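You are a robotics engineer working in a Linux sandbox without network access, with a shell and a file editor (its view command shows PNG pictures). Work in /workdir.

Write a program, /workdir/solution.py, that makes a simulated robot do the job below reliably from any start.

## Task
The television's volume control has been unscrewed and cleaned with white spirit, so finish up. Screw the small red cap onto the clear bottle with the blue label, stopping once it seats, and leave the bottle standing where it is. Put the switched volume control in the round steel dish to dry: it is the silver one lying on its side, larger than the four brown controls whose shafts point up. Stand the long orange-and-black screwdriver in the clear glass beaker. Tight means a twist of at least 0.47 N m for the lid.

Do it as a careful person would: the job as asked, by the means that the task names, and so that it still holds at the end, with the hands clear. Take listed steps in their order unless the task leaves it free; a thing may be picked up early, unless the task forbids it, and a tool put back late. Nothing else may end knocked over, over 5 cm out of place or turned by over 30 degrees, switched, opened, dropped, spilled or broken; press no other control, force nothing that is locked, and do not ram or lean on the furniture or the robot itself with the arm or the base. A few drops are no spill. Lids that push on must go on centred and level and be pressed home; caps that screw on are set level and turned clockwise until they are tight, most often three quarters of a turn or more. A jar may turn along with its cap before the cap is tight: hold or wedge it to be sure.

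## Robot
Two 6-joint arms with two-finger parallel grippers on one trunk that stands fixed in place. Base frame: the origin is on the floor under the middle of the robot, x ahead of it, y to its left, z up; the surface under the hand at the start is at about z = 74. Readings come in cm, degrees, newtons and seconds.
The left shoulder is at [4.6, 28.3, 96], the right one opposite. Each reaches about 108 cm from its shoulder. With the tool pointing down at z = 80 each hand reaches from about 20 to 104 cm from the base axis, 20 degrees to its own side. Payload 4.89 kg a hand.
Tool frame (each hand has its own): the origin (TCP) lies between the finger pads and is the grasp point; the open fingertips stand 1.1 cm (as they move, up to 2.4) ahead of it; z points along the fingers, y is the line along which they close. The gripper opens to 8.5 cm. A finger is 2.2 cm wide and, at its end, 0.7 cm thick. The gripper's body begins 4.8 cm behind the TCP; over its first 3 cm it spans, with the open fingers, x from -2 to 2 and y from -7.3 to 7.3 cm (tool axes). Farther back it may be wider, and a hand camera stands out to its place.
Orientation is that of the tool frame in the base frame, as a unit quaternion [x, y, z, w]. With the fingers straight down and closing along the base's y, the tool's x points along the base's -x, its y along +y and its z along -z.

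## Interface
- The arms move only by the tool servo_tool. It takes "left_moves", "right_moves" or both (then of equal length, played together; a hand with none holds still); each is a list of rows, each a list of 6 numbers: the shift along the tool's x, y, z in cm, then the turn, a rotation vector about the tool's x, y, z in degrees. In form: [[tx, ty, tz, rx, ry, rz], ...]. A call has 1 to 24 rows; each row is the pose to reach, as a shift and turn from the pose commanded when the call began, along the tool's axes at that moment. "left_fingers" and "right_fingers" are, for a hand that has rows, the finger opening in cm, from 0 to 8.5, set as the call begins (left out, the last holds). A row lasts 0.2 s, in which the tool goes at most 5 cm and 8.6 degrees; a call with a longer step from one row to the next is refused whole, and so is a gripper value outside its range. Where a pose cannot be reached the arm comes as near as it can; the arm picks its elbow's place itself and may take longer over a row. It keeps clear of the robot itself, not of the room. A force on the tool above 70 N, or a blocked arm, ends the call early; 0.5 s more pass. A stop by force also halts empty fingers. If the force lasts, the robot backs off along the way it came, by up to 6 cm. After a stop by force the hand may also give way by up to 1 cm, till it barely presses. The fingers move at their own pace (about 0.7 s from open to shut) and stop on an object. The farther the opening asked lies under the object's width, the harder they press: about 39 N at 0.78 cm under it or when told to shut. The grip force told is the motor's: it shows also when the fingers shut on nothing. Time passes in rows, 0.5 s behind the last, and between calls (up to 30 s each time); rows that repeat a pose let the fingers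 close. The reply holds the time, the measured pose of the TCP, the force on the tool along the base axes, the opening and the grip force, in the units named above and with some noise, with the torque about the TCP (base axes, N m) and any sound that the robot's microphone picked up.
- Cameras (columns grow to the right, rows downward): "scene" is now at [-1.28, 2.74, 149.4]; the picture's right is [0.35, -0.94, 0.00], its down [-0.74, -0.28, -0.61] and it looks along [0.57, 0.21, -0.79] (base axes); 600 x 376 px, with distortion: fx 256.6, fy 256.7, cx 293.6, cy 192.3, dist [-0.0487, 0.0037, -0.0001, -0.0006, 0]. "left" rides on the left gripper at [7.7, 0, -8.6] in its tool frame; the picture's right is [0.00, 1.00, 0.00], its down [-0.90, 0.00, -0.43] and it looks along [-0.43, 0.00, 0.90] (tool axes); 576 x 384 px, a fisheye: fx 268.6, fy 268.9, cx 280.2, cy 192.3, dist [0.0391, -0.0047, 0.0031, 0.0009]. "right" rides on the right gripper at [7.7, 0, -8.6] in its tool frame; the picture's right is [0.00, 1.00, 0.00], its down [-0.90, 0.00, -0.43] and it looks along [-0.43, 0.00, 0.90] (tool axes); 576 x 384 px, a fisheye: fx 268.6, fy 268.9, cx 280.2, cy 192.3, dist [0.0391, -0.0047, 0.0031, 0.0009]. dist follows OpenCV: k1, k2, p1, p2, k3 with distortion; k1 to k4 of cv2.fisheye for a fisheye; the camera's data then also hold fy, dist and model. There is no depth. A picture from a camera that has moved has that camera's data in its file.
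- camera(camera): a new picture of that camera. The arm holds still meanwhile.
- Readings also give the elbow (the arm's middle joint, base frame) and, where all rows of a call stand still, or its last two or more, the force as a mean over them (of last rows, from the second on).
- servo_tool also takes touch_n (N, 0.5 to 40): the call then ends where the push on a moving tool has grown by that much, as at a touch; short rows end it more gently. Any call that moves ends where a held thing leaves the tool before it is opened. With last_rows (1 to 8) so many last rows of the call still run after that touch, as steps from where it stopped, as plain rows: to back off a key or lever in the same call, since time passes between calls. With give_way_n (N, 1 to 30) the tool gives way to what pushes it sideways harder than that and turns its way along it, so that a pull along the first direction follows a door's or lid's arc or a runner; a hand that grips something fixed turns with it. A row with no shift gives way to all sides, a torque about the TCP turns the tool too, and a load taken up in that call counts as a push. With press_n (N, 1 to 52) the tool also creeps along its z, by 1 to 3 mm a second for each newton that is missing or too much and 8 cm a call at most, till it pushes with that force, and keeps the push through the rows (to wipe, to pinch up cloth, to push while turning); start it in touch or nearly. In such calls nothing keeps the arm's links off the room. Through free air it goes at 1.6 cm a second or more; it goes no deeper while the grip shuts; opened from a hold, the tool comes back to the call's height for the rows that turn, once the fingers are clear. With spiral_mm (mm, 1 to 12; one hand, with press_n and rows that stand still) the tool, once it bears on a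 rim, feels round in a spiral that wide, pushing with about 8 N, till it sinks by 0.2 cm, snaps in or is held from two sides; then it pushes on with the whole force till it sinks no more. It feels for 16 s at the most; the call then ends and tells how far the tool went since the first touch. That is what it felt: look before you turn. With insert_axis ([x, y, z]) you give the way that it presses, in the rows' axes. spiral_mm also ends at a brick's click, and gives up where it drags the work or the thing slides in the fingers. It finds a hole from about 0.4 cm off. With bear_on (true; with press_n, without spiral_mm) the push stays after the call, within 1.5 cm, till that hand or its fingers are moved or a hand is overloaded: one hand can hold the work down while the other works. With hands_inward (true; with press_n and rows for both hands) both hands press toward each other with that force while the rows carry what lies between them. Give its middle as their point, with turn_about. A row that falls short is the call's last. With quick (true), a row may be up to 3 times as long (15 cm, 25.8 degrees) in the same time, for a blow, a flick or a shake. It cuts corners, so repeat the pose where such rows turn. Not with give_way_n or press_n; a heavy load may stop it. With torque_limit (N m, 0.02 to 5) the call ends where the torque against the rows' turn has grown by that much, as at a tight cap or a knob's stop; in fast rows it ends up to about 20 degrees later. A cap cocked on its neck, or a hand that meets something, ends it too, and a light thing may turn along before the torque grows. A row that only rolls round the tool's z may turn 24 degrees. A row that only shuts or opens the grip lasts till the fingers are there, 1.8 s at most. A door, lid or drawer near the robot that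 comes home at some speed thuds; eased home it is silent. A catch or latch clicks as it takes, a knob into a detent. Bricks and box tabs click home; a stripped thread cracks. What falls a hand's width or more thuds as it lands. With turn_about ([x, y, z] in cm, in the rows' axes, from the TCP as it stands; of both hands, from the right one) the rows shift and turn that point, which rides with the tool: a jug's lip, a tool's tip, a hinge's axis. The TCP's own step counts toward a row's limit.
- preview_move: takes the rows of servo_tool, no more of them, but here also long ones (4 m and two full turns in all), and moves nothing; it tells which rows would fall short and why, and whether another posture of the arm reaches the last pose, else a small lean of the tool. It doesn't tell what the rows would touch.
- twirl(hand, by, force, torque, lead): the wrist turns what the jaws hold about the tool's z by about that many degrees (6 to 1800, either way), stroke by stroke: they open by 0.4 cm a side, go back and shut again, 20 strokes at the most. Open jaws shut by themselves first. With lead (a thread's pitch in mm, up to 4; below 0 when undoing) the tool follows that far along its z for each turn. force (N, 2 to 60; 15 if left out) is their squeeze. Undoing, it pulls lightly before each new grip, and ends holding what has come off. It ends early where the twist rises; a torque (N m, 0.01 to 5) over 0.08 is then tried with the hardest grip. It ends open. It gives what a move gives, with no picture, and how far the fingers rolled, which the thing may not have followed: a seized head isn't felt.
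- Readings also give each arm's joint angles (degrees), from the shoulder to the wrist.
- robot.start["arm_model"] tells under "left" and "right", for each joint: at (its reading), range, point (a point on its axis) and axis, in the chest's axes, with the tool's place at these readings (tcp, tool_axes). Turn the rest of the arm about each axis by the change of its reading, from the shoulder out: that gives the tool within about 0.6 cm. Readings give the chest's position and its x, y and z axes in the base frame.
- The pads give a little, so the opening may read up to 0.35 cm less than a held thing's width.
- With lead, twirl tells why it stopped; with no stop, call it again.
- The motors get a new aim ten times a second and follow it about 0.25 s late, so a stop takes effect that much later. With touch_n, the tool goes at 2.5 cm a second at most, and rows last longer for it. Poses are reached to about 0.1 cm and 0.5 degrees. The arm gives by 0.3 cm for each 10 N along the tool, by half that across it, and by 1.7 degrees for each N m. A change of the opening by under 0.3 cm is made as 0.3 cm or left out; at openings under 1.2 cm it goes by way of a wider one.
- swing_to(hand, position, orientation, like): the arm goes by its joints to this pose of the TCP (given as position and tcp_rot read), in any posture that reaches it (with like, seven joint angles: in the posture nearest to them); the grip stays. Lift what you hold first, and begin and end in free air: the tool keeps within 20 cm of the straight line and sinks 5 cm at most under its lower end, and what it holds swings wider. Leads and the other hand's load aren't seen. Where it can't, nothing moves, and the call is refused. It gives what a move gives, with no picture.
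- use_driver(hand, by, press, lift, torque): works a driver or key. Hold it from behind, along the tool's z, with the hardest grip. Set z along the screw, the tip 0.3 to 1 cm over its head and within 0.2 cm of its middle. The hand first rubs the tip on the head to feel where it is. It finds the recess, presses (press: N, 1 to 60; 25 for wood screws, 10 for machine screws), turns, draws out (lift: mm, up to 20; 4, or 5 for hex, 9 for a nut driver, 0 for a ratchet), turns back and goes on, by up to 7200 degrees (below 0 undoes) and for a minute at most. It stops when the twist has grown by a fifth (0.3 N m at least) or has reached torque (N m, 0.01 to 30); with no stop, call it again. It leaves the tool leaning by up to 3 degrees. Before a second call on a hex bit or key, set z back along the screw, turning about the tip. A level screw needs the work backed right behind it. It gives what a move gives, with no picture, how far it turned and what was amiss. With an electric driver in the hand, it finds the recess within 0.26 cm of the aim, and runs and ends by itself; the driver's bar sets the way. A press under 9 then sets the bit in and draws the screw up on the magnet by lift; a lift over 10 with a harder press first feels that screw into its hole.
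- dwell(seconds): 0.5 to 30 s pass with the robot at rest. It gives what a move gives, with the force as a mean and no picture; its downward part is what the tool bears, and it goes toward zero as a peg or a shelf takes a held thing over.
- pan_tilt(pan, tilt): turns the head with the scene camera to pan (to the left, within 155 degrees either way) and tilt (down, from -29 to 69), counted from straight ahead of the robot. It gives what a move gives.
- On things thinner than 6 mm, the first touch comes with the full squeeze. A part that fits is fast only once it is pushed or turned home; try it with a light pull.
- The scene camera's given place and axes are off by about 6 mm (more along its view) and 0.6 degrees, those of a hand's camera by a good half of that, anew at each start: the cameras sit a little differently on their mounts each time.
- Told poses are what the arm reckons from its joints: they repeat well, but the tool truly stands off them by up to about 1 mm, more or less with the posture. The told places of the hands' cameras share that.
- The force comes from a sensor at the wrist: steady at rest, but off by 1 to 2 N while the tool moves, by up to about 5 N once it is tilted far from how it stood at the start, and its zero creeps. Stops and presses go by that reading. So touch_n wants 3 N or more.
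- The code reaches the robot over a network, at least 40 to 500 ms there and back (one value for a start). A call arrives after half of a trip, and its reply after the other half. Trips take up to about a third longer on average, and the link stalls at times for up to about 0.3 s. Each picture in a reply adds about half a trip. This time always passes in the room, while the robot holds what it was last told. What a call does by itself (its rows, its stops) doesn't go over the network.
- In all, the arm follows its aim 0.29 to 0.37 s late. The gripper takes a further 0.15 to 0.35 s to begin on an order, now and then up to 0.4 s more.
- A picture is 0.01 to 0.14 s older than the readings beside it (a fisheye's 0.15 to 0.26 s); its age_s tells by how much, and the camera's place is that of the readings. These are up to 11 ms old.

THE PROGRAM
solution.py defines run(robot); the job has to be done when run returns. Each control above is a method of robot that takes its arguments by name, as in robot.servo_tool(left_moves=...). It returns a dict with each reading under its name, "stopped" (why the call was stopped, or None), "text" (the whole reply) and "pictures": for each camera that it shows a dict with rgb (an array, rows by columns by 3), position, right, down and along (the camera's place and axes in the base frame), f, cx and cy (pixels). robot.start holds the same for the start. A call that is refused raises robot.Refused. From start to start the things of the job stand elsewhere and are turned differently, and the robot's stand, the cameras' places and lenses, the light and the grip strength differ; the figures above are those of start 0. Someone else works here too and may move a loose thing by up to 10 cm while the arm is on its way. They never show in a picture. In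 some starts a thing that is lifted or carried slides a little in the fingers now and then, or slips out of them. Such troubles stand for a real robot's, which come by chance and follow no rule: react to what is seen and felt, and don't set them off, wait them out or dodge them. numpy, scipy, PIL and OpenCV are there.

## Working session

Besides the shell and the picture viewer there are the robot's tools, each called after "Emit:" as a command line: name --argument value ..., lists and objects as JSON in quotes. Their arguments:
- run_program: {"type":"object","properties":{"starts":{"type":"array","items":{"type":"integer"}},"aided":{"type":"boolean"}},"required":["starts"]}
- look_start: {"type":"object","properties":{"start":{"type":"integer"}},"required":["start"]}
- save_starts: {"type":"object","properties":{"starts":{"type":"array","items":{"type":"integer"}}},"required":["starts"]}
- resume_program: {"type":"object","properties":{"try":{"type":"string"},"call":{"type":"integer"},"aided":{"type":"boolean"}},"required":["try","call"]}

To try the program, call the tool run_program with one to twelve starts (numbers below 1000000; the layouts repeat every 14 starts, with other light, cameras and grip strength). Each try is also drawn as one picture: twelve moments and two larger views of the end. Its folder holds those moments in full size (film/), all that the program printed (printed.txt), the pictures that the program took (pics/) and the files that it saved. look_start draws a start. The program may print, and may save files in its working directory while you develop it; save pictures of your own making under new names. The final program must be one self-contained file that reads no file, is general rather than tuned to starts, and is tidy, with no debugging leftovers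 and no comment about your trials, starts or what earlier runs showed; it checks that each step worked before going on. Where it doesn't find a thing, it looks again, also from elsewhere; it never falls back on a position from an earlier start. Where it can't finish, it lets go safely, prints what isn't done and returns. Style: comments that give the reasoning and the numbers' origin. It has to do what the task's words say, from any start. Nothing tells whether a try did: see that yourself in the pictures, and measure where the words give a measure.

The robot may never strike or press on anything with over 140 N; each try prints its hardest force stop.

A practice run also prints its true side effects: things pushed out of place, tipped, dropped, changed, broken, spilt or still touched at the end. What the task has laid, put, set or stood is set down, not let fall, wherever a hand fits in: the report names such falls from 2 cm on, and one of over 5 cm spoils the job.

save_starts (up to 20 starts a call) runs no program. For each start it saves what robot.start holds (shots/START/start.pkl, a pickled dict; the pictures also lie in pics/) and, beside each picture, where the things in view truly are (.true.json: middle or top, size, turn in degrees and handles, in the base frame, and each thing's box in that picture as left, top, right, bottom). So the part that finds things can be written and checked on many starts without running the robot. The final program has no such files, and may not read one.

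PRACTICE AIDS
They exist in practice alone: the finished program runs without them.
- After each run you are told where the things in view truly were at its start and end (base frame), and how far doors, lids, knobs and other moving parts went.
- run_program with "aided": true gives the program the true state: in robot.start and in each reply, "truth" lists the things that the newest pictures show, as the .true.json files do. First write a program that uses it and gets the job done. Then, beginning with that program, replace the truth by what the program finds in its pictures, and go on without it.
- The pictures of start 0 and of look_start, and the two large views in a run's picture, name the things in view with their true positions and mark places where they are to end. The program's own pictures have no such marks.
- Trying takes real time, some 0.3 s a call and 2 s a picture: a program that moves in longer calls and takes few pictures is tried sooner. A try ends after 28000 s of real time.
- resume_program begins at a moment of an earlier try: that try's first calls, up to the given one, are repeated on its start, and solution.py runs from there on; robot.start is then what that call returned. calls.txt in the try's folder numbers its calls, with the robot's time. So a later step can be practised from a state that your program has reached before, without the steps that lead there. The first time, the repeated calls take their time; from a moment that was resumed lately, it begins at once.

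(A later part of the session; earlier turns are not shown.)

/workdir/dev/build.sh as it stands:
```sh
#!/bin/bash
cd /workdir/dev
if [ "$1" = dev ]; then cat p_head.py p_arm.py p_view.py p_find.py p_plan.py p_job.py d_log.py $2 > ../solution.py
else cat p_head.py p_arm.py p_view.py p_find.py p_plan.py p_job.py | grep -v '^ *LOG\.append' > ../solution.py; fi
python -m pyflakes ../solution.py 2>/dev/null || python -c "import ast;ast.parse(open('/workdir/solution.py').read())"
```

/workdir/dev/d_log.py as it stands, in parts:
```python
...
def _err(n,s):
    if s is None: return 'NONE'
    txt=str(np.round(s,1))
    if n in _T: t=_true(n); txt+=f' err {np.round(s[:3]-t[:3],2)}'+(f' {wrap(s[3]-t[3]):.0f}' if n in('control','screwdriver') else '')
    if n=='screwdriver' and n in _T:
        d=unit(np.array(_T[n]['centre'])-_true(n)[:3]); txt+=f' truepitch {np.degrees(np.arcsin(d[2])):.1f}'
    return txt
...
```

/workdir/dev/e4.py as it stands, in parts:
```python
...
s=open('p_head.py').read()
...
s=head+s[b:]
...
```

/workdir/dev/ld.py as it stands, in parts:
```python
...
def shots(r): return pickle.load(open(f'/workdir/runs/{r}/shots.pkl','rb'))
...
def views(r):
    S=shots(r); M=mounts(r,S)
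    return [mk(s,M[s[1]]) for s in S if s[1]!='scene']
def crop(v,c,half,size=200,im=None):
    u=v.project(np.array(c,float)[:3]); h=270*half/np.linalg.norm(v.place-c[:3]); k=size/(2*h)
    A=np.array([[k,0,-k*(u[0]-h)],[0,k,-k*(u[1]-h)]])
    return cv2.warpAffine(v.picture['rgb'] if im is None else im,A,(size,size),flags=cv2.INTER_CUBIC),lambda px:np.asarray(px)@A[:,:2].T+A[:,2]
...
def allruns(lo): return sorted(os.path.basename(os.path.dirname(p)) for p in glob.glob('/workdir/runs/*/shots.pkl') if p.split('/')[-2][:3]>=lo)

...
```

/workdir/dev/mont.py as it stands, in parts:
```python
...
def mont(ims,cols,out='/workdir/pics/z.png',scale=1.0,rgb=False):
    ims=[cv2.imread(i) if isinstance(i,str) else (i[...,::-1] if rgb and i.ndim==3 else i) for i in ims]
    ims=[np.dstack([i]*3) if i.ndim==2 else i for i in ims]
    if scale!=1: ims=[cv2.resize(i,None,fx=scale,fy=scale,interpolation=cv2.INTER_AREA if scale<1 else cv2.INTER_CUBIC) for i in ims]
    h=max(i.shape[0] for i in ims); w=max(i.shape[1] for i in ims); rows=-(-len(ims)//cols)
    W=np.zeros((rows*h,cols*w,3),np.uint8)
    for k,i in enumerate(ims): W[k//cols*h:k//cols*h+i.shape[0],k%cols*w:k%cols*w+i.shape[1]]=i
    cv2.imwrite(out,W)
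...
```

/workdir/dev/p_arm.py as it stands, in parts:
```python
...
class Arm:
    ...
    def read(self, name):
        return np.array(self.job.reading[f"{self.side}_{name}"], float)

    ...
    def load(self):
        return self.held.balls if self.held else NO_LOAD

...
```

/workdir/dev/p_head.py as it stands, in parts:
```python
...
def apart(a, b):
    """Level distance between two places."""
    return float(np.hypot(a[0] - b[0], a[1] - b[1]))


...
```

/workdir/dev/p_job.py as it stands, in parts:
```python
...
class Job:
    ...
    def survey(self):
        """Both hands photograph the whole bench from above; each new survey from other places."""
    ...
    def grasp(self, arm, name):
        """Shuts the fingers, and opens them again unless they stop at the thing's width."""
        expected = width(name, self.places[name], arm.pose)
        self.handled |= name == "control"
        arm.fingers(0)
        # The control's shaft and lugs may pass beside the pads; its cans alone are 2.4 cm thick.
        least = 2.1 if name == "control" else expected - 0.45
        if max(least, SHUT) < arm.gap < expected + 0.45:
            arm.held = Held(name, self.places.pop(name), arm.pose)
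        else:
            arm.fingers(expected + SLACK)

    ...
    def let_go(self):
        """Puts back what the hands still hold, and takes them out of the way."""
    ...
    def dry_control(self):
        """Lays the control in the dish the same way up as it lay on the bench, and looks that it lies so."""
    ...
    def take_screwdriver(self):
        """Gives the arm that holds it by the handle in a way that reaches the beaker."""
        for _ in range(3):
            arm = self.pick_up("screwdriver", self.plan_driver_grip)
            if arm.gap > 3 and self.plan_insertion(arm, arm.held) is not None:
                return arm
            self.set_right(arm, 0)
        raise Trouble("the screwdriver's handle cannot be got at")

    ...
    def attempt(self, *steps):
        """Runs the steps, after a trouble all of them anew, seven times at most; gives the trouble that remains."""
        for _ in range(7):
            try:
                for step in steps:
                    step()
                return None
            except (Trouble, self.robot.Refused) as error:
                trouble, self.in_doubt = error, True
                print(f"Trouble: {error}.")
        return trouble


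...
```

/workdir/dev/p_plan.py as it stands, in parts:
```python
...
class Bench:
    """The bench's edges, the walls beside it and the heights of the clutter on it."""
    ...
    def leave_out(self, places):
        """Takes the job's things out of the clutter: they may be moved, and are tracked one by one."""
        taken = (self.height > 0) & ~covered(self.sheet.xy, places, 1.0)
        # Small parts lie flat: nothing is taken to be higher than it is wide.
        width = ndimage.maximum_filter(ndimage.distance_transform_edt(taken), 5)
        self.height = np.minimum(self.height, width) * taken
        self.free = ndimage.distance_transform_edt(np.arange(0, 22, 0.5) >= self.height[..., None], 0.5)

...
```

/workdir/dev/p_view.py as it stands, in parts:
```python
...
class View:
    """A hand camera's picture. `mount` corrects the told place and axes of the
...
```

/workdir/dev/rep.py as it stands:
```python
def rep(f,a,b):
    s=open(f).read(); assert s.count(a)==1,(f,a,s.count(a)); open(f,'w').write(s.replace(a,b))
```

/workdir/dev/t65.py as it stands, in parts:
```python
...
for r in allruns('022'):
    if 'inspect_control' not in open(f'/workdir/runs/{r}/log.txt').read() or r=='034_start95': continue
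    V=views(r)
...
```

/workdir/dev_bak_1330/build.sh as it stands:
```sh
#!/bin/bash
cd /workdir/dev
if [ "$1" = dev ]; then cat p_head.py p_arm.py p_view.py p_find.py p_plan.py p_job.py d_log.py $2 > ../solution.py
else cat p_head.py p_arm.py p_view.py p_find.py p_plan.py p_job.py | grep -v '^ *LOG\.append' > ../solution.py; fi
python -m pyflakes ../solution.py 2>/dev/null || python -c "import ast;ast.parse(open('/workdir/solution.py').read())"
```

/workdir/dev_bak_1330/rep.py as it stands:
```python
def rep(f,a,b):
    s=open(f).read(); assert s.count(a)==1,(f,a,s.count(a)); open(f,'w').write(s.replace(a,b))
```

Emit:
run_program --starts '[95,96,103,104,105,106,107,108]' --aided true

```text
start 95: the program ran to its end; ended at 480 s after 221 calls; force stops 0; side effects: none; picture: runs/035_start95/film.png
truly, at the start (base frame, cm): white spirit bottle middle [89.4, -9.1, 86.1], turned 90.0 degrees; switched volume control middle [86.3, 5.1, 75.2], turned -16.0 degrees; steel parts dish middle [70.3, 20.1, 76.1], turned 17.0 degrees; cross screwdriver middle [68.4, -34.1, 75.5], turned -177.0 degrees; lab beaker middle [66.4, -7.5, 78.7], turned -145.0 degrees
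truly, at the end (base frame, cm): white spirit bottle middle [89.4, -9.1, 86.1], turned 90.0 degrees; switched volume control middle [70.3, 19.9, 76.6], turned -67.0 degrees; steel parts dish middle [70.3, 20.1, 76.1], turned 17.0 degrees; cross screwdriver middle [67.7, -7.0, 83.7], turned -161.0 degrees; lab beaker middle [66.4, -7.5, 78.7], turned -145.0 degrees
truly, parts that move: volume shaft turns from 0 (shut) to 300 (open) degrees: 0 at the start, 0 to 0 on the way, 0 at the end; meter range dial turns from 0 (shut) to 180 (open) degrees: 0 at the start, 0 to 0 on the way, 0 at the end; temperature dial turns from 0 (shut) to 270 (open) degrees: 0 at the start, 0 to 0 on the way, 0 at the end; soldering station switch turns from 0 (shut) to 24 (open) degrees: -0 at the start, -0 to -0 on the way, -0 at the end; black tuning shaft turns from 0 (shut) to 270 (open) degrees: -0 at the start, -0 to -0 on the way, -0 at the end; nylon tuning sleeve turns from 0 (shut) to 300 (open) degrees: -0 at the start, -0 to -0 on the way, -0 at the end; 50K control shaft turns from 0 (shut) to 280 (open) degrees: 0 at the start, 0 to 0 on the way, 0 at the end; 250K control shaft turns from 0 (shut) to 280 (open) degrees: 0 at the start, 0 to 0 on the way, 0 at the end
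 479.5 end cpu 38 pics 29

start 96: the program ran to its end; ended at 1142 s after 586 calls; force stops 0; side effects: none; picture: runs/035_start96/film.png
truly, at the start (base frame, cm): white spirit bottle middle [91.4, -8.4, 86.1], turned -58.0 degrees; switched volume control middle [84.7, 4.5, 75.2], turned -27.0 degrees; steel parts dish middle [59.1, 37.2, 76.1], turned -90.0 degrees; cross screwdriver middle [72.8, -3.4, 75.5], turned 0.0 degrees; lab beaker middle [56.9, -20.0, 78.7], turned -141.0 degrees
truly, at the end (base frame, cm): white spirit bottle middle [91.4, -8.5, 86.1], turned -59.0 degrees; switched volume control middle [59.1, 37.2, 76.6], turned 165.0 degrees; steel parts dish middle [59.1, 37.2, 76.1], turned -90.0 degrees; cross screwdriver middle [60.0, -5.4, 75.3], turned -162.0 degrees; lab beaker middle [56.9, -20.0, 78.7], turned -141.0 degrees; volume shaft middle [56.1, 37.4, 76.6], turned to 0.0 degrees (shut 0.0, open 300.0)
truly, parts that move: soldering station switch turns from 0 (shut) to 24 (open) degrees: -0 at the start, -0 to -0 on the way, -0 at the end; volume shaft turns from 0 (shut) to 300 (open) degrees: 0 at the start, 0 to 0 on the way, 0 at the end; meter range dial turns from 0 (shut) to 180 (open) degrees: 0 at the start, 0 to 0 on the way, 0 at the end; temperature dial turns from 0 (shut) to 270 (open) degrees: 0 at the start, 0 to 0 on the way, 0 at the end; black tuning shaft turns from 0 (shut) to 270 (open) degrees: -0 at the start, -0 to -0 on the way, -0 at the end; nylon tuning sleeve turns from 0 (shut) to 300 (open) degrees: -0 at the start, -0 to -0 on the way, -0 at the end; 1M control shaft turns from 0 (shut) to 280 (open) degrees: 0 at the start, 0 to 0 on the way, 0 at the end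; 50K control shaft turns from 0 (shut) to 280 (open) degrees: 0 at the start, 0 to 0 on the way, 0 at the end
Trouble: the cap slipped out of the fingers.
Trouble: the control slipped out of the fingers.
Trouble: the screwdriver slipped out of the fingers.
Trouble: the screwdriver slipped out of the fingers.
Trouble: the screwdriver slipped out of the fingers.
Trouble: the screwdriver slipped out of the fingers.
Trouble: the screwdriver's handle cannot be got at.
Trouble: the screwdriver's handle cannot be got at.
Trouble: the screwdriver slipped out of the fingers.
Not done: stand the screwdriver in the beaker, since the screwdriver slipped out of the fingers.
1141.8 end cpu 117 pics 101

start 103: the program ran to its end; ended at 334 s after 180 calls; force stops 0; side effects: none; picture: runs/035_start103/film.png
truly, at the start (base frame, cm): white spirit bottle middle [95.2, -1.9, 86.1], turned 151.0 degrees; switched volume control middle [84.8, -0.8, 75.2], turned 95.0 degrees; steel parts dish middle [58.6, 28.0, 76.1], turned -179.0 degrees; cross screwdriver middle [57.0, -14.8, 75.5], turned 47.0 degrees; lab beaker middle [72.0, -34.4, 78.7], turned 26.0 degrees
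truly, at the end (base frame, cm): white spirit bottle middle [95.2, -2.0, 86.1], turned 150.0 degrees; switched volume control middle [58.5, 27.9, 76.6], turned 95.0 degrees; steel parts dish middle [58.6, 28.0, 76.1], turned -179.0 degrees; cross screwdriver middle [73.7, -34.5, 83.7], turned 174.0 degrees; lab beaker middle [72.0, -34.4, 78.7], turned 26.0 degrees
truly, parts that move: soldering station switch turns from 0 (shut) to 24 (open) degrees: -0 at the start, -0 to -0 on the way, -0 at the end; meter range dial turns from 0 (shut) to 180 (open) degrees: 0 at the start, 0 to 0 on the way, 0 at the end; temperature dial turns from 0 (shut) to 270 (open) degrees: 0 at the start, 0 to 0 on the way, 0 at the end; volume shaft turns from 0 (shut) to 300 (open) degrees: 0 at the start, 0 to 0 on the way, 0 at the end; black tuning shaft turns from 0 (shut) to 270 (open) degrees: -0 at the start, -0 to -0 on the way, -0 at the end; nylon tuning sleeve turns from 0 (shut) to 300 (open) degrees: -0 at the start, -0 to -0 on the way, -0 at the end; 50K control shaft turns from 0 (shut) to 280 (open) degrees: 0 at the start, 0 to 0 on the way, 0 at the end; 250K control shaft turns from 0 (shut) to 280 (open) degrees: 0 at the start, 0 to 0 on the way, 0 at the end
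 333.6 end cpu 16 pics 22

start 104: the program ran to its end; ended at 335 s after 183 calls; force stops 0; side effects: none; picture: runs/035_start104/film.png
truly, at the start (base frame, cm): white spirit bottle middle [80.7, -7.1, 86.1], turned -72.0 degrees; switched volume control middle [92.2, 1.2, 75.2], turned 3.0 degrees; steel parts dish middle [57.4, 30.4, 76.1], turned 74.0 degrees; cross screwdriver middle [57.8, -29.4, 75.5], turned 120.0 degrees; lab beaker middle [53.6, -5.6, 78.7], turned 129.0 degrees
truly, at the end (base frame, cm): white spirit bottle middle [80.7, -7.3, 86.1], turned -72.0 degrees; switched volume control middle [57.5, 30.4, 76.6], turned 3.0 degrees; steel parts dish middle [57.4, 30.4, 76.1], turned 74.0 degrees; cross screwdriver middle [54.7, -4.6, 83.7], turned -154.0 degrees; lab beaker middle [53.6, -5.6, 78.7], turned 129.0 degrees; volume shaft middle [60.4, 31.2, 76.6], turned to 0.0 degrees (shut 0.0, open 300.0)
truly, parts that move: meter range dial turns from 0 (shut) to 180 (open) degrees: 0 at the start, 0 to 0 on the way, 0 at the end; temperature dial turns from 0 (shut) to 270 (open) degrees: 0 at the start, 0 to 0 on the way, 0 at the end; soldering station switch turns from 0 (shut) to 24 (open) degrees: -0 at the start, -0 to -0 on the way, -0 at the end; black tuning shaft turns from 0 (shut) to 270 (open) degrees: -0 at the start, -0 to -0 on the way, -0 at the end; nylon tuning sleeve turns from 0 (shut) to 300 (open) degrees: -0 at the start, -0 to -0 on the way, -0 at the end; volume shaft turns from 0 (shut) to 300 (open) degrees: 0 at the start, 0 to 0 on the way, 0 at the end; 1M control shaft turns from 0 (shut) to 280 (open) degrees: 0 at the start, 0 to 0 on the way, 0 at the end; 50K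 control shaft turns from 0 (shut) to 280 (open) degrees: 0 at the start, 0 to 0 on the way, 0 at the end
 334.8 end cpu 20 pics 22

start 105: the program ran to its end; ended at 396 s after 213 calls; force stops 0; side effects: none; picture: runs/035_start105/film.png
truly, at the start (base frame, cm): white spirit bottle middle [84.9, -9.0, 86.1], turned -12.0 degrees; switched volume control middle [79.8, 5.6, 75.2], turned 35.0 degrees; steel parts dish middle [67.4, 31.4, 76.1], turned 103.0 degrees; cross screwdriver middle [54.7, -22.6, 75.5], turned -71.0 degrees; lab beaker middle [69.8, -11.8, 78.7], turned -162.0 degrees
truly, at the end (base frame, cm): white spirit bottle middle [84.9, -9.1, 86.1], turned -11.0 degrees; switched volume control middle [67.4, 31.5, 76.6], turned -74.0 degrees; steel parts dish middle [67.4, 31.4, 76.1], turned 103.0 degrees; cross screwdriver middle [71.1, -11.1, 83.6], turned -166.0 degrees; lab beaker middle [69.8, -11.8, 78.7], turned -162.0 degrees
truly, parts that move: soldering station switch turns from 0 (shut) to 24 (open) degrees: -0 at the start, -0 to -0 on the way, -0 at the end; temperature dial turns from 0 (shut) to 270 (open) degrees: 0 at the start, 0 to 0 on the way, 0 at the end; meter range dial turns from 0 (shut) to 180 (open) degrees: 0 at the start, 0 to 0 on the way, 0 at the end; volume shaft turns from 0 (shut) to 300 (open) degrees: 0 at the start, 0 to 0 on the way, 0 at the end; black tuning shaft turns from 0 (shut) to 270 (open) degrees: -0 at the start, -0 to -0 on the way, -0 at the end; nylon tuning sleeve turns from 0 (shut) to 300 (open) degrees: -0 at the start, -0 to -0 on the way, -0 at the end; 1M control shaft turns from 0 (shut) to 280 (open) degrees: 0 at the start, 0 to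 0 on the way, 0 at the end; 50K control shaft turns from 0 (shut) to 280 (open) degrees: 0 at the start, 0 to 0 on the way, 0 at the end
 396.2 end cpu 21 pics 26

start 106: the program ran to its end; ended at 368 s after 178 calls; force stops 0; side effects: none; picture: runs/035_start106/film.png
truly, at the start (base frame, cm): white spirit bottle middle [81.2, -9.7, 86.1], turned -161.0 degrees; switched volume control middle [93.8, 3.0, 75.2], turned 155.0 degrees; steel parts dish middle [59.6, 23.6, 76.1], turned 107.0 degrees; cross screwdriver middle [63.5, -33.6, 75.5], turned 67.0 degrees; lab beaker middle [47.4, -32.9, 78.7], turned 19.0 degrees; lid middle [65.0, 5.0, 75.1], turned -90.0 degrees
truly, at the end (base frame, cm): white spirit bottle middle [81.3, -9.8, 86.1], turned -160.0 degrees; switched volume control middle [59.7, 23.5, 76.6], turned 155.0 degrees; steel parts dish middle [59.6, 23.6, 76.1], turned 107.0 degrees; cross screwdriver middle [49.4, -33.6, 83.9], turned 177.0 degrees; lab beaker middle [47.4, -32.9, 78.7], turned 19.0 degrees; volume shaft middle [56.8, 24.2, 76.6], turned to 0.0 degrees (shut 0.0, open 300.0); lid middle [81.3, -9.8, 97.6], turned 29.0 degrees
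truly, parts that move: soldering station switch turns from 0 (shut) to 24 (open) degrees: -0 at the start, -0 to -0 on the way, -0 at the end; meter range dial turns from 0 (shut) to 180 (open) degrees: 0 at the start, 0 to 0 on the way, 0 at the end; temperature dial turns from 0 (shut) to 270 (open) degrees: 0 at the start, 0 to 0 on the way, 0 at the end; nylon tuning sleeve turns from 0 (shut) to 300 (open) degrees: -0 at the start, -0 to -0 on the way, -0 at the end; black tuning shaft turns from 0 (shut) to 270 (open) degrees: -0 at the start, -0 to -0 on the way, -0 at the end; volume shaft turns from 0 (shut) to 300 (open) degrees: 0 at the start, 0 to 0 on the way, 0 at the end; 1M control shaft turns from 0 (shut) to 280 (open) degrees: 0 at the start, 0 to 0 on the way, 0 at the end; 500R control shaft turns from 0 (shut) to 280 (open) degrees: 0 at the start, 0 to 0 on the way, 0 at the end
 367.9 end cpu 17 pics 22

start 107: the program ran to its end; ended at 421 s after 230 calls; force stops 0; side effects: none; picture: runs/035_start107/film.png
truly, at the start (base frame, cm): white spirit bottle middle [91.9, -1.7, 86.1], turned 126.0 degrees; switched volume control middle [80.4, 17.9, 75.2], turned -2.0 degrees; steel parts dish middle [55.8, 27.5, 76.1], turned -4.0 degrees; cross screwdriver middle [53.8, -2.3, 75.5], turned 121.0 degrees; lab beaker middle [58.4, -21.8, 78.7], turned -127.0 degrees
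truly, at the end (base frame, cm): white spirit bottle middle [91.9, -1.9, 86.1], turned 124.0 degrees; switched volume control middle [56.0, 27.5, 76.6], turned -75.0 degrees; steel parts dish middle [55.8, 27.5, 76.1], turned -4.0 degrees; cross screwdriver middle [60.3, -21.6, 83.9], turned -174.0 degrees; lab beaker middle [58.4, -21.8, 78.7], turned -127.0 degrees; volume shaft middle [57.3, 24.8, 76.6], turned to 0.3 degrees (shut 0.0, open 300.0)
truly, parts that move: meter range dial turns from 0 (shut) to 180 (open) degrees: 0 at the start, 0 to 0 on the way, 0 at the end; temperature dial turns from 0 (shut) to 270 (open) degrees: 0 at the start, 0 to 0 on the way, 0 at the end; soldering station switch turns from 0 (shut) to 24 (open) degrees: -0 at the start, -0 to -0 on the way, -0 at the end; volume shaft turns from 0 (shut) to 300 (open) degrees: 0 at the start, 0 to 0.3 on the way, 0.3 at the end; black tuning shaft turns from 0 (shut) to 270 (open) degrees: -0 at the start, -0 to -0 on the way, -0 at the end; nylon tuning sleeve turns from 0 (shut) to 300 (open) degrees: -0 at the start, -0 to -0 on the way, -0 at the end; 50K control shaft turns from 0 (shut) to 280 (open) degrees: 0 at the start, 0 to 0 on the way, 0 at the end; channel shaft turns from 0 (shut) to 330 (open) degrees: 0 at the start, 0 to 0 on the way, 0 at the end
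Trouble: the cap slipped out of the fingers.
 421.3 end cpu 34 pics 35

start 108: the program ran to its end; ended at 584 s after 266 calls; force stops 0; side effects: none; picture: runs/035_start108/film.png
truly, at the start (base frame, cm): white spirit bottle middle [79.8, -2.7, 86.1], turned 171.0 degrees; switched volume control middle [94.9, 3.7, 75.2], turned 78.0 degrees; steel parts dish middle [70.2, 33.6, 76.1], turned 179.0 degrees; cross screwdriver middle [61.1, -11.6, 75.5], turned 100.0 degrees; lab beaker middle [70.8, -44.0, 78.7], turned 37.0 degrees
truly, at the end (base frame, cm): white spirit bottle middle [79.8, -2.8, 86.1], turned 171.0 degrees; switched volume control middle [70.3, 33.7, 76.6], turned 61.0 degrees; steel parts dish middle [70.2, 33.6, 76.1], turned 179.0 degrees; cross screwdriver middle [72.4, -44.4, 83.7], turned 168.0 degrees; lab beaker middle [70.8, -44.0, 78.7], turned 37.0 degrees
truly, parts that move: meter range dial turns from 0 (shut) to 180 (open) degrees: 0 at the start, 0 to 0 on the way, 0 at the end; temperature dial turns from 0 (shut) to 270 (open) degrees: 0 at the start, 0 to 0 on the way, 0 at the end; soldering station switch turns from 0 (shut) to 24 (open) degrees: -0 at the start, -0 to -0 on the way, -0 at the end; black tuning shaft turns from 0 (shut) to 270 (open) degrees: -0 at the start, -0 to -0 on the way, -0 at the end; nylon tuning sleeve turns from 0 (shut) to 300 (open) degrees: -0 at the start, -0 to -0 on the way, -0 at the end; 50K control shaft turns from 0 (shut) to 280 (open) degrees: 0 at the start, 0 to 0 on the way, 0 at the end; 1M control shaft turns from 0 (shut) to 280 (open) degrees: 0 at the start, 0 to 0 on the way, 0 at the end; volume shaft turns from 0 (shut) to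 300 (open) degrees: 0 at the start, 0 to 0 on the way, 0 at the end
Trouble: the control slipped out of the fingers.
Trouble: the control slipped out of the fingers.
 583.7 end cpu 58 pics 44
```

```bash
cd /workdir/runs; sed -n '/stand_screwdriver/,$p' 035_start96/log.txt | grep -E "TROUBLE|TRUTH|> set_right|gap|find screwdriver|grip the|> locate" | cut -c1-150 | sed 's/stopped in row.*left the tool.*/LEFT/; s/stopped in row.*/touch/; s/truepitch//' | head -70
```

```text
 534.2   find screwdriver [ 67.2  -3.2  75.5 360.1  -4.3] err [0.07 0.28 0.  ] 0  0.0
 543.4    right [ 66.52  -3.23  76.8  180.25 -30.02] F [0.1 2.1 0.6] gap 3.39 39.9  []
 549.3    right [ 70.53  -3.2   87.34 179.97 -30.27] F [0.4 1.8 0.1] gap 0.0 30.0 LEFT
 550.9 TROUBLE the screwdriver slipped out of the fingers
 552.8    right [ 70.53  -3.2   87.33 179.97 -30.27] F [0.1 2.  0.3] gap 1.68 0.1  []
 594.0   find screwdriver [68.5 -3.1 75.5  2.1 -4.3] err [-0.04 -0.01  0.  ] -1  0.0
 610.6   find screwdriver [68.5 -2.8 75.5  2.6 -4.3] err [0.04 0.27 0.  ] -0  0.0
 619.5    right [ 67.88  -2.93  76.83 182.58 -30.16] F [0.4 2.  0.4] gap 3.35 39.8  []
 623.3    right [ 62.87  -6.15  95.72 182.69 -29.79] F [0.5 2.3 0.1] gap 0.0 32.1 LEFT
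 624.9 TROUBLE the screwdriver slipped out of the fingers
 627.1    right [ 62.85  -6.15  95.76 182.84 -29.68] F [0.5 2.  0.3] gap 1.68 0.1  []
 669.3   find screwdriver [ 69.6 -12.3  75.5 397.   -4.3] err [-0.09 -0.05  0.  ] -0  0.0
 683.9   find screwdriver [ 69.6 -12.2  75.5 397.6  -4.3] err [-0.12  0.11  0.  ] 1  0.0
 692.8    right [  69.37  -12.38   76.74 -142.51  -10.05] F [0.1 0.6 0.3] gap 3.31 40.0  []
 694.2    right [  69.34  -12.34   82.23 -142.51  -10.05] F [ 0.3  1.2 -0.4] gap 0.0 31.4 LEFT
 695.8 TROUBLE the screwdriver slipped out of the fingers
 698.0    right [  69.34  -12.35   82.25 -142.51  -10.05] F [ 0.4  1.2 -0.8] gap 1.68 0.1  []
 738.0   find screwdriver [ 69.6 -12.5  75.5  35.4  -4.3] err [ 0.04 -0.14  0.  ] -1  0.0
 753.1   find screwdriver [ 69.6 -12.3  75.5 396.4  -4.3] err [-0.04  0.06  0.  ] 0  0.0
 762.2    right [  69.43  -12.43   76.75 -143.59  -10.2 ] F [0.1 0.8 0.2] gap 3.31 40.0  []
 764.0    right [  69.37  -12.46   85.37 -143.59  -10.31] F [ 0.7  0.9 -0.8] gap 0.0 32.4 LEFT
 765.6 TROUBLE the screwdriver slipped out of the fingers
 767.5    right [  69.37  -12.46   85.38 -143.59  -10.2 ] F [ 0.3  0.9 -0.9] gap 1.68 0.1  []
 807.4   find screwdriver [ 68.1 -11.6  75.5  27.6  -4.3] err [-0.01 -0.16 -0.1 ] -4  -3.0
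 823.3   find screwdriver [ 68.  -11.4  75.5 388.   -4.3] err [-0.12  0.05 -0.1 ] -4  -3.0
 832.2    right [  68.02  -11.34   76.53 -151.87    0.11] F [0.6 0.1 0.2] gap 3.0 39.6  []
 834.6 > set_right
 852.0    right [62.98  0.07 76.52 25.41  0.  ] F [0.6 0.5 0.3] gap 3.0 39.6 touch
 854.0    right [62.98  0.07 76.52 25.41  0.  ] F [ 0.7  0.6 -0.4] gap 4.76 0.0  []
 860.0 TRUTH moved screwdriver [72.9, -8.4, 75.3] [57.9, -2.7, 75.3]
 860.0   find screwdriver [ 63.   -0.1  75.5 204.5  -4.3] err [ 0.2  -0.05 -0.1 ] -4  -3.1
 869.1    right [ 63.78   0.29  76.56  24.44 -40.08] F [ 1.2 -0.5 -0.4] gap 3.0 39.6  []
 876.0 > set_right
 886.4    right [ 63.81   0.3   76.56  25.31 -40.13] F [ 1.3 -1.3  0. ] gap 3.0 40.0 touch
 888.6    right [ 63.81   0.3   76.57  25.31 -40.13] F [ 1.4 -1.4 -1.3] gap 4.76 0.0  []
 893.6   find screwdriver [ 63.1  -0.2  75.5 204.7  -4.3] err [ 0.17 -0.08 -0.1 ] -3  -3.1
 902.6    right [ 63.8    0.11  76.55  24.81 -40.22] F [ 2.  -1.3  0.7] gap 3.0 39.5  []
 909.5 > set_right
 919.6    right [ 63.74   0.27  76.56  25.69 -40.17] F [ 1.4 -1.3 -0.1] gap 3.0 39.6 touch
 921.8    right [ 63.74   0.27  76.56  25.69 -40.17] F [ 1.3 -1.2 -0.8] gap 4.68 0.1  []
 923.9 TROUBLE the screwdriver's handle cannot be got at
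 960.5   find screwdriver [ 62.9  -0.1  75.5 204.8  -4.3] err [ 0.03  0.02 -0.1 ] -3  -3.0
 974.9   find screwdriver [ 63.1  -0.2  75.5 204.6  -4.3] err [ 0.18 -0.06 -0.1 ] -3  -3.0
 984.8    right [ 63.83   0.13  76.74  24.34 -40.17] F [ 1.9 -1.1  1.9] gap 3.0 40.1  []
 991.7 > set_right
1001.3    right [ 63.73   0.32  76.86  25.54 -40.5 ] F [ 1.  -1.4  0.3] gap 2.96 39.9 touch
1003.3    right [ 63.73   0.32  76.87  25.54 -40.5 ] F [ 1.2 -1.9 -1. ] gap 4.68 0.1  []
1008.0   find screwdriver [ 63.   -0.1  75.5 205.   -4.3] err [ 0.15 -0.09 -0.1 ] -3  -3.0
1017.2    right [ 63.8    0.28  76.57  24.89 -39.92] F [ 1.6 -0.8 -0.3] gap 3.0 39.7  []
1024.1 > set_right
1034.3    right [ 63.67   0.32  76.63  25.44 -39.98] F [ 1.9 -1.4 -0.5] gap 2.96 40.2 touch
1036.3    right [ 63.66   0.33  76.64  25.44 -39.98] F [ 1.4 -1.8 -1.2] gap 4.64 0.1  []
1041.0   find screwdriver [ 63.    0.1  75.5 205.   -4.3] err [ 0.18 -0.05 -0.1 ] -3  -3.1
1050.0    right [ 63.67   0.42  76.57  25.   -40.16] F [ 1.4 -1.  -0.3] gap 2.96 39.9  []
1056.8 > set_right
1067.0    right [ 63.72   0.37  76.64  25.85 -40.33] F [ 0.7 -1.1  0.5] gap 2.96 39.9 touch
1069.0    right [ 63.72   0.37  76.64  25.85 -40.33] F [ 1.3 -1.2 -1. ] gap 4.64 0.1  []
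1071.2 TROUBLE the screwdriver's handle cannot be got at
1106.0   find screwdriver [ 63.1   0.1  75.5 205.5  -4.3] err [ 0.18  0.02 -0.1 ] -4  -3.0
1119.0   find screwdriver [ 63.1   0.1  75.5 205.5  -4.3] err [ 0.15 -0.04 -0.1 ] -4  -3.0
1128.0    right [ 63.78   0.35  76.74  25.43 -40.02] F [ 1.4 -1.9 -1.2] gap 3.0 40.4  []
1132.0    right [ 66.22  -3.26  79.89  25.39 -39.99] F [ 1.4  0.7 11.2] gap 0.0 30.3 LEFT
1133.6 TROUBLE the screwdriver slipped out of the fingers
1136.4    right [ 66.2   -3.27  79.94  25.46 -40.04] F [ 1.2 -1.5 -1.7] gap 1.68 0.1  []
```

```bash
cd /workdir/dev; cat > e10.py <<'E'
from rep import rep
rep('p_job.py','''            if arm.gap > 3 and self''','''            # The handle is 3 cm thick or more, the shaft 0.6 cm.
            if arm.gap > 2 and self''')
rep('p_job.py','''        # The control's shaft and lugs may pass beside the pads; its cans alone are 2.4 cm thick.
        least = 2.1 if name == "control" else expected - 0.45
''','''        # The control's shaft and lugs may pass beside the pads; its cans alone are 2.4 cm thick.
        # The screwdriver's handle is 0.3 cm thinner across its flats, and the pads give as much.
        least = 2.1 if name == "control" else expected - 0.6
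''')
rep('p_job.py','''seven times at most; gives the trouble that remains."""
        for _ in range(7):''','''twelve times at most; gives the trouble that remains."""
        for _ in range(12):''')
E
python e10.py; cat > x_res2.py <<'E'

def _run(robot):
    R='/workdir/runs/034_start95/'
    if 'arm_model' not in robot.start:
        robot.start['arm_model']=pickle.load(open('/workdir/shots/11/start.pkl','rb'))['arm_model']
    job=Job(robot)
    S=pickle.load(open(R+'shots.pkl','rb')); M=pickle.load(open(R+'mount.pkl','rb'))
    V=[View(s[2],(np.array(s[3][s[1]+'_position']),Rotation.from_quat(s[3][s[1]+'_tcp_rot']).as_matrix()),s[3][s[1]+'_finger_gap'],M[s[1]]) for s in S[:8]]
    job.bench=Bench(V); job.bench.leave_out(S[8][5]); job.bench.leave_out(S[14][5]); job.places=dict(S[15][5])
    job.left.mount,job.right.mount=M['left'],M['right']
    job.done.add('cap'); job.handled=job.singled_out=True; job.surveys=1
    for _ in range(3):
        try: job.let_go(); job.survey(); job.dry_control(); break
        except Trouble as e: print(e); job.in_doubt=True
    job.attempt(job.let_go)
E
./build.sh dev x_res2.py
```

```text
(no output)
```

Emit:
resume_program --try "034_start95" --call 148 --aided true

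```text
start 95: the program ran to its end; ended at 779 s after 169 calls; force stops 0; side effects: switch pot tipped; lamp bag was pushed out of place; switch pot was dropped, not set down; switched volume control was let fall 15 cm into its place; picture: runs/036_start95/film.png
truly, at the start (base frame, cm): white spirit bottle middle [89.4, -9.1, 86.1], turned 90.0 degrees; switched volume control middle [86.3, 5.1, 75.2], turned -16.0 degrees; steel parts dish middle [70.3, 20.1, 76.1], turned 17.0 degrees; cross screwdriver middle [68.4, -34.1, 75.5], turned -177.0 degrees; lab beaker middle [66.4, -7.5, 78.7], turned -145.0 degrees
truly, at the end (base frame, cm): white spirit bottle middle [89.4, -9.2, 86.1], turned 89.0 degrees; switched volume control middle [89.0, 31.8, 75.8], turned 51.0 degrees; steel parts dish middle [69.7, 19.8, 76.1], turned 18.0 degrees; cross screwdriver middle [68.4, -34.1, 75.5], turned -177.0 degrees; lab beaker middle [66.4, -7.5, 78.7], turned -145.0 degrees
truly, parts that move: meter range dial turns from 0 (shut) to 180 (open) degrees: 0 at the start, 0 to 0 on the way, 0 at the end; temperature dial turns from 0 (shut) to 270 (open) degrees: 0 at the start, 0 to 0 on the way, 0 at the end; soldering station switch turns from 0 (shut) to 24 (open) degrees: -0 at the start, -0 to -0 on the way, -0 at the end; nylon tuning sleeve turns from 0 (shut) to 300 (open) degrees: -0 at the start, -0 to -0 on the way, 0 at the end; volume shaft turns from 0 (shut) to 300 (open) degrees: 0 at the start, 0 to 0 on the way, -0 at the end; 50K control shaft turns from 0 (shut) to 280 (open) degrees: 0 at the start, 0 to 0 on the way, 0 at the end; black tuning shaft turns from 0 (shut) to 270 (open) degrees: 0 at the start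, 0 to 0 on the way, 0 at the end; 250K control shaft turns from 0 (shut) to 280 (open) degrees: 0 at the start, 0 to 0 on the way, 0 at the end
the control slipped out of the fingers
the control has not been seen
the control has not been seen
 779.0 end cpu 146 pics 49
```

```bash
cd /workdir/runs; grep -vE "find (bottle|dish|beaker|screwdriver)|^ *[0-9.]+ +\[[0-9., ]+\]$" 036_start95/log.txt | awk '!/pic/ || $1<450' | sed -n 9,52p | cut -c1-190; cd ../dev; cat > t67.py <<'E'
from ld import *
V=views('036_start95')
I=[i for i,v in enumerate(V) if v.tag=='pick_up control']; print(I)
last=[v for v in V if v.tag=='survey'][-4:]
c=np.array([89,31.8,75.5])
ims=[crop(V[I[-1]],np.array([77.4,24.7,75.1]),9,320)[0]]+[crop(v,c,10,320)[0] for v in last[1:]]
mont(ims,4,rgb=True)
E
python t67.py
```

```text
 347.6   pic6 left [ 77.   -2.  108.2 -30.    0.1]
 352.1   pic7 left [ 91.   14.  106.  -30.   14.9]
 352.1   find control NONE
 352.1       [0.26 0.33 0.18 0.24] [0.2  0.18 0.18 0.26] [0.41 0.15 0.22 0.39] [0.18 0.19 0.17 0.22] [0.21 0.27 0.26 0.25] [0.21 0.14 0.2  0.27] [0.04, 0.03] [0.19 0.16 0.29 0.15] ('likely?'
 352.1 > search_control
 379.7   pic8 left [78.3 24.6 88.7 -3.1 11.9]
 386.1   pic9 left [  77.    23.6   88.8 -103.1   12.1]
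 396.3   pic10 left [77.1 25.7 88.8 96.9 12.2]
 396.3       [0.04 0.18 0.16 0.26] [0.15 0.13 0.04 0.07] [0.32 0.32 0.29 0.32] [ 0.14 -0.01  0.19  0.14] [0.4  0.15 0.2  0.42] [0.41 0.46 0.24 0.34] [0.23 0.04 0.27 0.08] [0.19 0.21 0.14 0.2
 402.1 > dry_control
 402.1 > pick_up control
 402.1 > inspect_control
 407.1   pic11 left [78.4 24.9 88.6 -3.  11.7]
 413.5   pic12 left [  77.1   23.8   88.7 -103.    12. ]
 423.8   pic13 left [77.2 26.  88.7 97.2 11.7]
 423.8   find control [ 77.2  24.8  75.1 306.5 174. ] err [-0.16  0.1   0.  ] 178
 423.8       [0.09 0.11 0.03 0.18] [0.25 0.46 0.18 0.24] [0.17 0.29 0.05 0.2 ] [0.23 0.16 0.08 0.14] [0.02, 0.02] [0.2  0.6  0.1  0.34] ('likely?', 0.6)
 423.8   rest 1 [ 77.2  24.8  75.1 306.6 174. ] err [-0.17  0.11  0.  ] 178 tilt 164
 438.2   pic14 left [76.8 25.5 86.7 36.4 -0.3]
 438.2   find control [ 77.3  24.7  75.1 315.7 174. ] err [-0.1  -0.02  0.  ] -173
 438.2       ('grip the control', -3.48) [0.03, 0.02] ('likely?', 0.54)
 449.5    left [76.74 25.29 76.22 45.79  0.23] F [-0.8  0.1  2.3] gap 5.71 40.5  []
 452.0 > set_right
 456.9    left [77.5  20.71 92.27 14.7   0.03] F [-0.4 -0.4 -0.7] gap 2.57 2.1 stopped in row 10 (left hand): the held thing left the tool; the commanded pose  ['heard: thud']
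 458.9       ('set the control down', 1.28)
 458.9 TROUBLE the control slipped out of the fingers
 458.9 > let_go
 461.1    left [77.51 20.69 92.26 14.7   0.03] F [-0.4 -0.2 -0.7] gap 1.68 0.1  []
 464.4 > survey
 506.3   find control NONE
 506.3       [0.21 0.18 0.08 0.28] [0.4  0.31 0.59 0.59] [0.17 0.15 0.19 0.23] [0.01 0.12 0.06 0.15] [0.21 0.16 0.18 0.12] [0.2  0.24 0.25 0.22] [0.04, 0.03] [0.17 0.16 0.17 0.29] ('likely?'
 506.3 > search_control
 578.0       [ 0.25  0.1   0.04 -0.04] [0.11 0.36 0.19 0.22] [ 0.08  0.14  0.17 -0.02] [0.22 0.32 0.12 0.26] [0.32 0.27 0.31 0.41] [0.21 0.15 0.13 0.29] [0.18 0.17 0.19 0.17] [0.42 0.31 0.58
 585.2 > dry_control
 585.2 > inspect_control
 607.3   find control NONE
 607.3       [0.15 0.15 0.21 0.18] [0.12 0.22 0.18 0.2 ] [0.16 0.15 0.13 0.14] [0.19 0.11 0.17 0.1 ] [0.0, 0.0] [0.13 0.13 0.14 0.09] ('likely?', 0.13)
 607.3 TROUBLE the control has not been seen
 607.3 > let_go
 621.3 > survey
 662.3   find control NONE
 662.3       [0.27 0.27 0.53 0.35] [0.19 0.17 0.18 0.27] [0.19 0.19 0.23 0.19] [0.26 0.24 0.27 0.26] [0.16 0.16 0.18 0.23] [0.18 0.17 0.23 0.2 ] [0.07, 0.04] [0.15 0.19 0.08 0.27] ('likely?'
 662.3 > search_control
 734.6       [0.27 0.19 0.12 0.28] [0.27 0.27 0.6  0.35] [0.31 0.25 0.26 0.31] [ 0.18  0.19 -0.02  0.29] [0.14 0.21 0.   0.1 ] [ 0.19  0.38 -0.07  0.35] [0.28 0.38 0.08 0.48] [0.17 0.25 0.05
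[14]
```

View /workdir/pics/z.png

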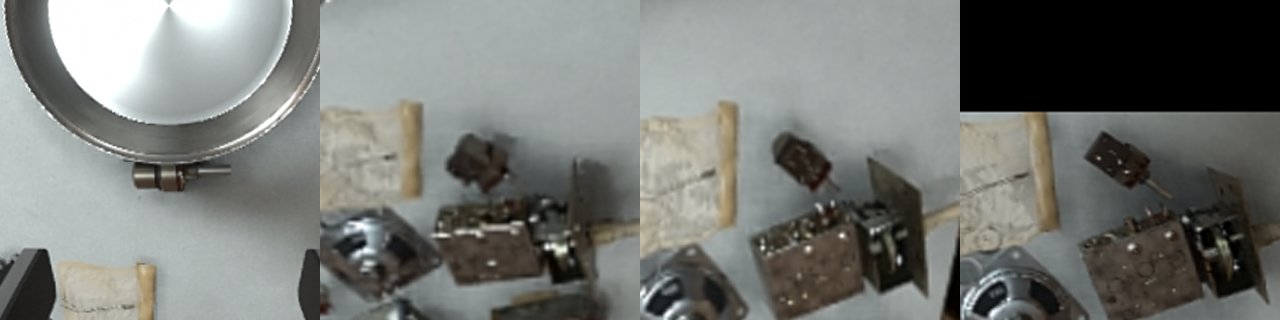

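```bash
cd /workdir/dev; cat > t68.py <<'E'
from ld import *
import re
rows=[]
for r in allruns('014'):
    f=f'/workdir/runs/{r}/log.txt'
    if not os.path.exists(f): continue
    L=open(f).read().split('\n'); S=None
    for i,l in enumerate(L):
        m=re.search(r'TROUBLE the (\w+) slipped',l)
        if not m: continue
        n=m.group(1); k=[j for j in range(max(0,i-8),i) if 'left the tool' in L[j] and '[' in L[j] and 'TROUBLE' not in L[j]]
        if not k: continue
        p=np.array(re.search(r'\[([^\]]*)\]',L[k[0]]).group(1).split(),float)
        pics=[int(x.group(1)) for x in (re.search(r'pic(\d+)',y) for y in L[i:]) if x]
        if len(pics)<8: continue
        S=S or shots(r); T=S[pics[7]][4].get(n)
        if T is None: continue
        c=T['handles'][0] if n=='screwdriver' else T['centre']
        rows.append((n,round(p[2]-77,1),round(apart(p,c),1),T.get('tilt'),r[4:].replace('start','')))
for n in ('cap','control','screwdriver'):
    print(n,' '.join(f'{h}:{d}/{t}' for m,h,d,t,r in sorted(rows) if m==n))
E
python t68.py
```

```text
cap 2.1:0.2/180 7.3:0.8/0 10.2:8.4/180 10.3:1.1/0 19.6:11.6/180 20.8:2.1/0 25.3:16.7/0 26.6:10.2/180 26.8:9.4/180
control 3.4:0.9/0 6.2:13.2/0 6.2:13.2/0 6.7:0.9/0 7.1:7.2/164 7.2:6.0/164 8.2:1.2/0 8.8:5.0/164 9.0:2.7/0 10.5:10.7/164 10.8:12.0/164 10.9:5.8/0 11.2:8.7/164 11.4:1.3/0 15.3:16.0/90 20.3:4.3/0 28.5:2.0/0
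screwdriver 2.5:1.2/0 2.6:0.3/0 5.2:0.3/22 5.3:0.5/0 6.8:0.4/22 7.7:0.9/22 8.4:1.7/79 10.2:4.4/157 10.3:0.9/22 10.3:2.0/0 10.3:10.0/22 13.3:37.8/173 18.5:1.5/173 18.7:9.2/22
```

```bash
cd /workdir/runs; for t in bottle dish beaker cap control screwdriver; do echo "$t: $(grep -h "TRUTH moved $t" 0[123]*/log.txt | grep -v ', 8[34]\.' | wc -l)"; done; grep -E "TRUTH moved (bottle|dish|beaker)" 0[123]*/log.txt | cut -c1-120; ls -d 0[123]*/log.txt | wc -l; cd ../dev; sed -n 1,200p mc.py
```

```text
bottle: 0
dish: 0
beaker: 1
cap: 9
control: 28
screwdriver: 19
026_start58/log.txt:  74.9 TRUTH moved beaker [73.1, 1.7, 78.7] [78.0, 6.2, 78.7]
79
"""Offline planning check: the job's logic with perfect perception and a kinematic robot."""
from ld import *
import ld, traceback
from multiprocessing import Pool
RR={2: '022_start44', 4: '022_start46', 8: '022_start50', 9: '022_start51', 10: '022_start52', 11: '022_start53', 12: '022_start54', 13: '022_start55', 0: '026_start56', 1: '026_start57', 3: '026_start59', 5: '026_start61', 6: '026_start62', 7: '026_start63'}
def base(k):
    f=f'/tmp/mc{k}.pkl'
    if not os.path.exists(f):
        V=views(RR[k]); i=[n for n,v in enumerate(V) if v.tag=='pick_up cap'][0]
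        j,V=fakejob(RR[k],i); pickle.dump((j.bench,j.places),open(f,'wb'))
    return pickle.load(open(f,'rb'))
class Refused(Exception): pass
def setpose(arm,p):
    rd=arm.job.reading; rd[arm.side+'_position']=p[:3].copy(); rd[arm.side+'_tcp_rot']=Rotation.from_matrix(tool_axes(p)).as_quat()
def follow(arm,poses,fingers=None,**o):
    if fingers is not None: fing(arm,fingers)
    g,_,_=arm.solve(np.array(poses),arm.gap,arm.load)
    if not g.all(): arm.job.notes.append('unreach')
    setpose(arm,np.array(poses[-1])); return False
def fing(arm,g): arm.job.reading[arm.side+'_finger_gap']=min(g,8.5); arm.job.reading[arm.side+'_gripper_force']=10
Arm.follow=follow; Arm.fingers=fing; Arm.picture=lambda a:'view'
class MC(Job):
    def find(s,name,views,sheet): s.places[name]=s.T[name].copy(); return s.places[name]
    def spot(s,name,view):
        if name in s.pending: s.T[name]=s.pending.pop(name)
        return s.find(name,None,None)
    def survey(s):
        if not s.in_doubt: return
        sideways=(0,-1,1)[s.surveys%3]
        for arm in (s.right,s.left):
            s.park(arm.other)
            for pose in SURVEY[arm.side]+np.array([-3*abs(sideways),6*sideways,0,20*sideways,0]):
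                if Room(arm,gap=8.5).clearance(pose)[0]>1: s.travel(arm,pose,fingers=8.5)
                else: s.notes.append('skip')
        s.surveys+=1; s.park(s.left); s.in_doubt=False
    def grasp(s,arm,name):
        fing(arm,width(name,s.places[name],arm.pose)); arm.held=Held(name,s.places.pop(name),arm.pose)
        if name=='screwdriver': s.notes.append(f'drv {arm.side[0]} {arm.gap:.1f} {arm.held.aligned:.0f} {arm.pose[4]:.0f}')
        if name=='control': s.notes.append(f'askew{abs(wrap(2*(arm.pose[3]-arm.held.state[3])))/2:.0f}')
    def lower(s,arm,pose): arm.enter(pose); return 0
    def release(s,arm):
        n=arm.held.name; st=Job.release(s,arm); s.T[n]=st.copy(); return st
    def refit(s,*a): pass
    def draw_in(s,arm):
        p=arm.pose; Job.draw_in(s,arm)
        if apart(p,arm.pose)>0: s.notes.append(f'in {p[0]-s.bench.front:.0f} {np.round(arm.pose-p)[[0,1,3]]}')
    def set_right(s,arm,t): s.notes.append('reloc '+arm.held.name); Job.set_right(s,arm,t)
    def inspect_control(s): s.handled=False; return s.find('control',0,0)
    def neck_stayed(s,v,w): return True
    def set_cap(s): s.right.line(s.over_neck(-1.55))
    def tighten(s,lean):
        a=s.right; a.held=None; f,l=s.stroke(lean); a.line(l); fing(a,5); a.way_out=raised(l,4)
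ld.match_control=lambda v,p,r,rests:(1,JOB.T['control'],RESTS[0])
ld.fit_shape=lambda *a:(None,1); ld.edge_match=lambda *a:[1]
RAD={'cap':1.8,'control':3,'dish':7.5,'beaker':3.6,'bottle':3.8}
def discs(n,s): return [(*placed([x,0,0],s)[:2],1.7) for x in np.arange(-3,16,2)] if n=='screwdriver' else [(*s[:2],RAD[n])]
def okay(n,s,T,bench,gapmin):
    for x,y,r in discs(n,s):
        p=np.array([x,y,TABLE+0.3])
        if not bench.holds(p,r+1) or bench.distance(p[None])[0]<r+gapmin: return False
        if any(np.hypot(x-a,y-b)<r+c+gapmin for m in T if m!=n for a,b,c in discs(m,T[m])): return False
    return True
def moved(n,T,bench,rng,far,yaw,gapmin):
    for _ in range(200):
        s=T[n].copy(); s[:3]+=rng.uniform(0.3,1)*far*level(rng.uniform(0,360))
        if n in('control','screwdriver'): s[3]+=rng.uniform(-yaw,yaw)
        if okay(n,s,T,bench,gapmin): return s
    return T[n].copy()
def one(a):
    global JOB
    k,seed,mode=a; rng=np.random.default_rng(seed*100+k); bench,P=base(k); t0=time.process_time()
    rb=FakeRobot(k); rb.Refused=Refused; rb.start=dict(rb.start); JOB=j=MC(rb); j.bench=bench; j.notes=[]; j.T={n:s.copy() for n,s in P.items()}; j.pending={}
    if mode=='new':
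        for n in j.T: j.T[n]=moved(n,j.T,bench,rng,5 if n=='bottle' else 10,180,3)
    if mode=='moved':
        T=dict(j.T)
        for n in ('cap','control','dish','beaker','screwdriver'): T[n]=j.pending[n]=moved(n,T,bench,rng,10,30,1.5)
    T0={n[:4]:np.round(s[[0,1,3]]).astype(int).tolist() for n,s in {**j.T,**j.pending}.items()}
    j.places={n:s.copy() for n,s in j.T.items()}; j.surveys=seed%3; LOG.clear(); out=[]
    for name,step in (('cap',j.cap_bottle),('control',j.dry_control),('screwdriver',j.stand_screwdriver),('end',lambda:0)):
        try: j.let_go(); j.survey(); step()
        except Trouble as e: out.append(f'{name}: {e} <{[f.name for f in traceback.extract_tb(e.__traceback__)][-3:]}>')
    low=[(w,b) for w,b in [l for l in LOG if len(l)==2 and isinstance(l[1],float)] if -9<b<-1.6 and w!='best']
    return a,out,low,j.notes,round(time.process_time()-t0,1),T0
if __name__=='__main__':
    mode,lo,hi=sys.argv[1],int(sys.argv[2]),int(sys.argv[3]); bad=n=0; cpu=[]
    for a,out,low,notes,t,T in Pool(2).imap(one,[(k,s,mode) for s in range(lo,hi) for k in range(14)]):
        n+=1; bad+=bool(out); cpu.append(t)
        if out or mode=='same' or any(k in str(notes) for k in ('unreach','reloc')): print(a,out,low,notes,t,T if out else '',flush=True)
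    print('bad',bad,'of',n,'cpu',np.percentile(cpu,[50,100]))
```

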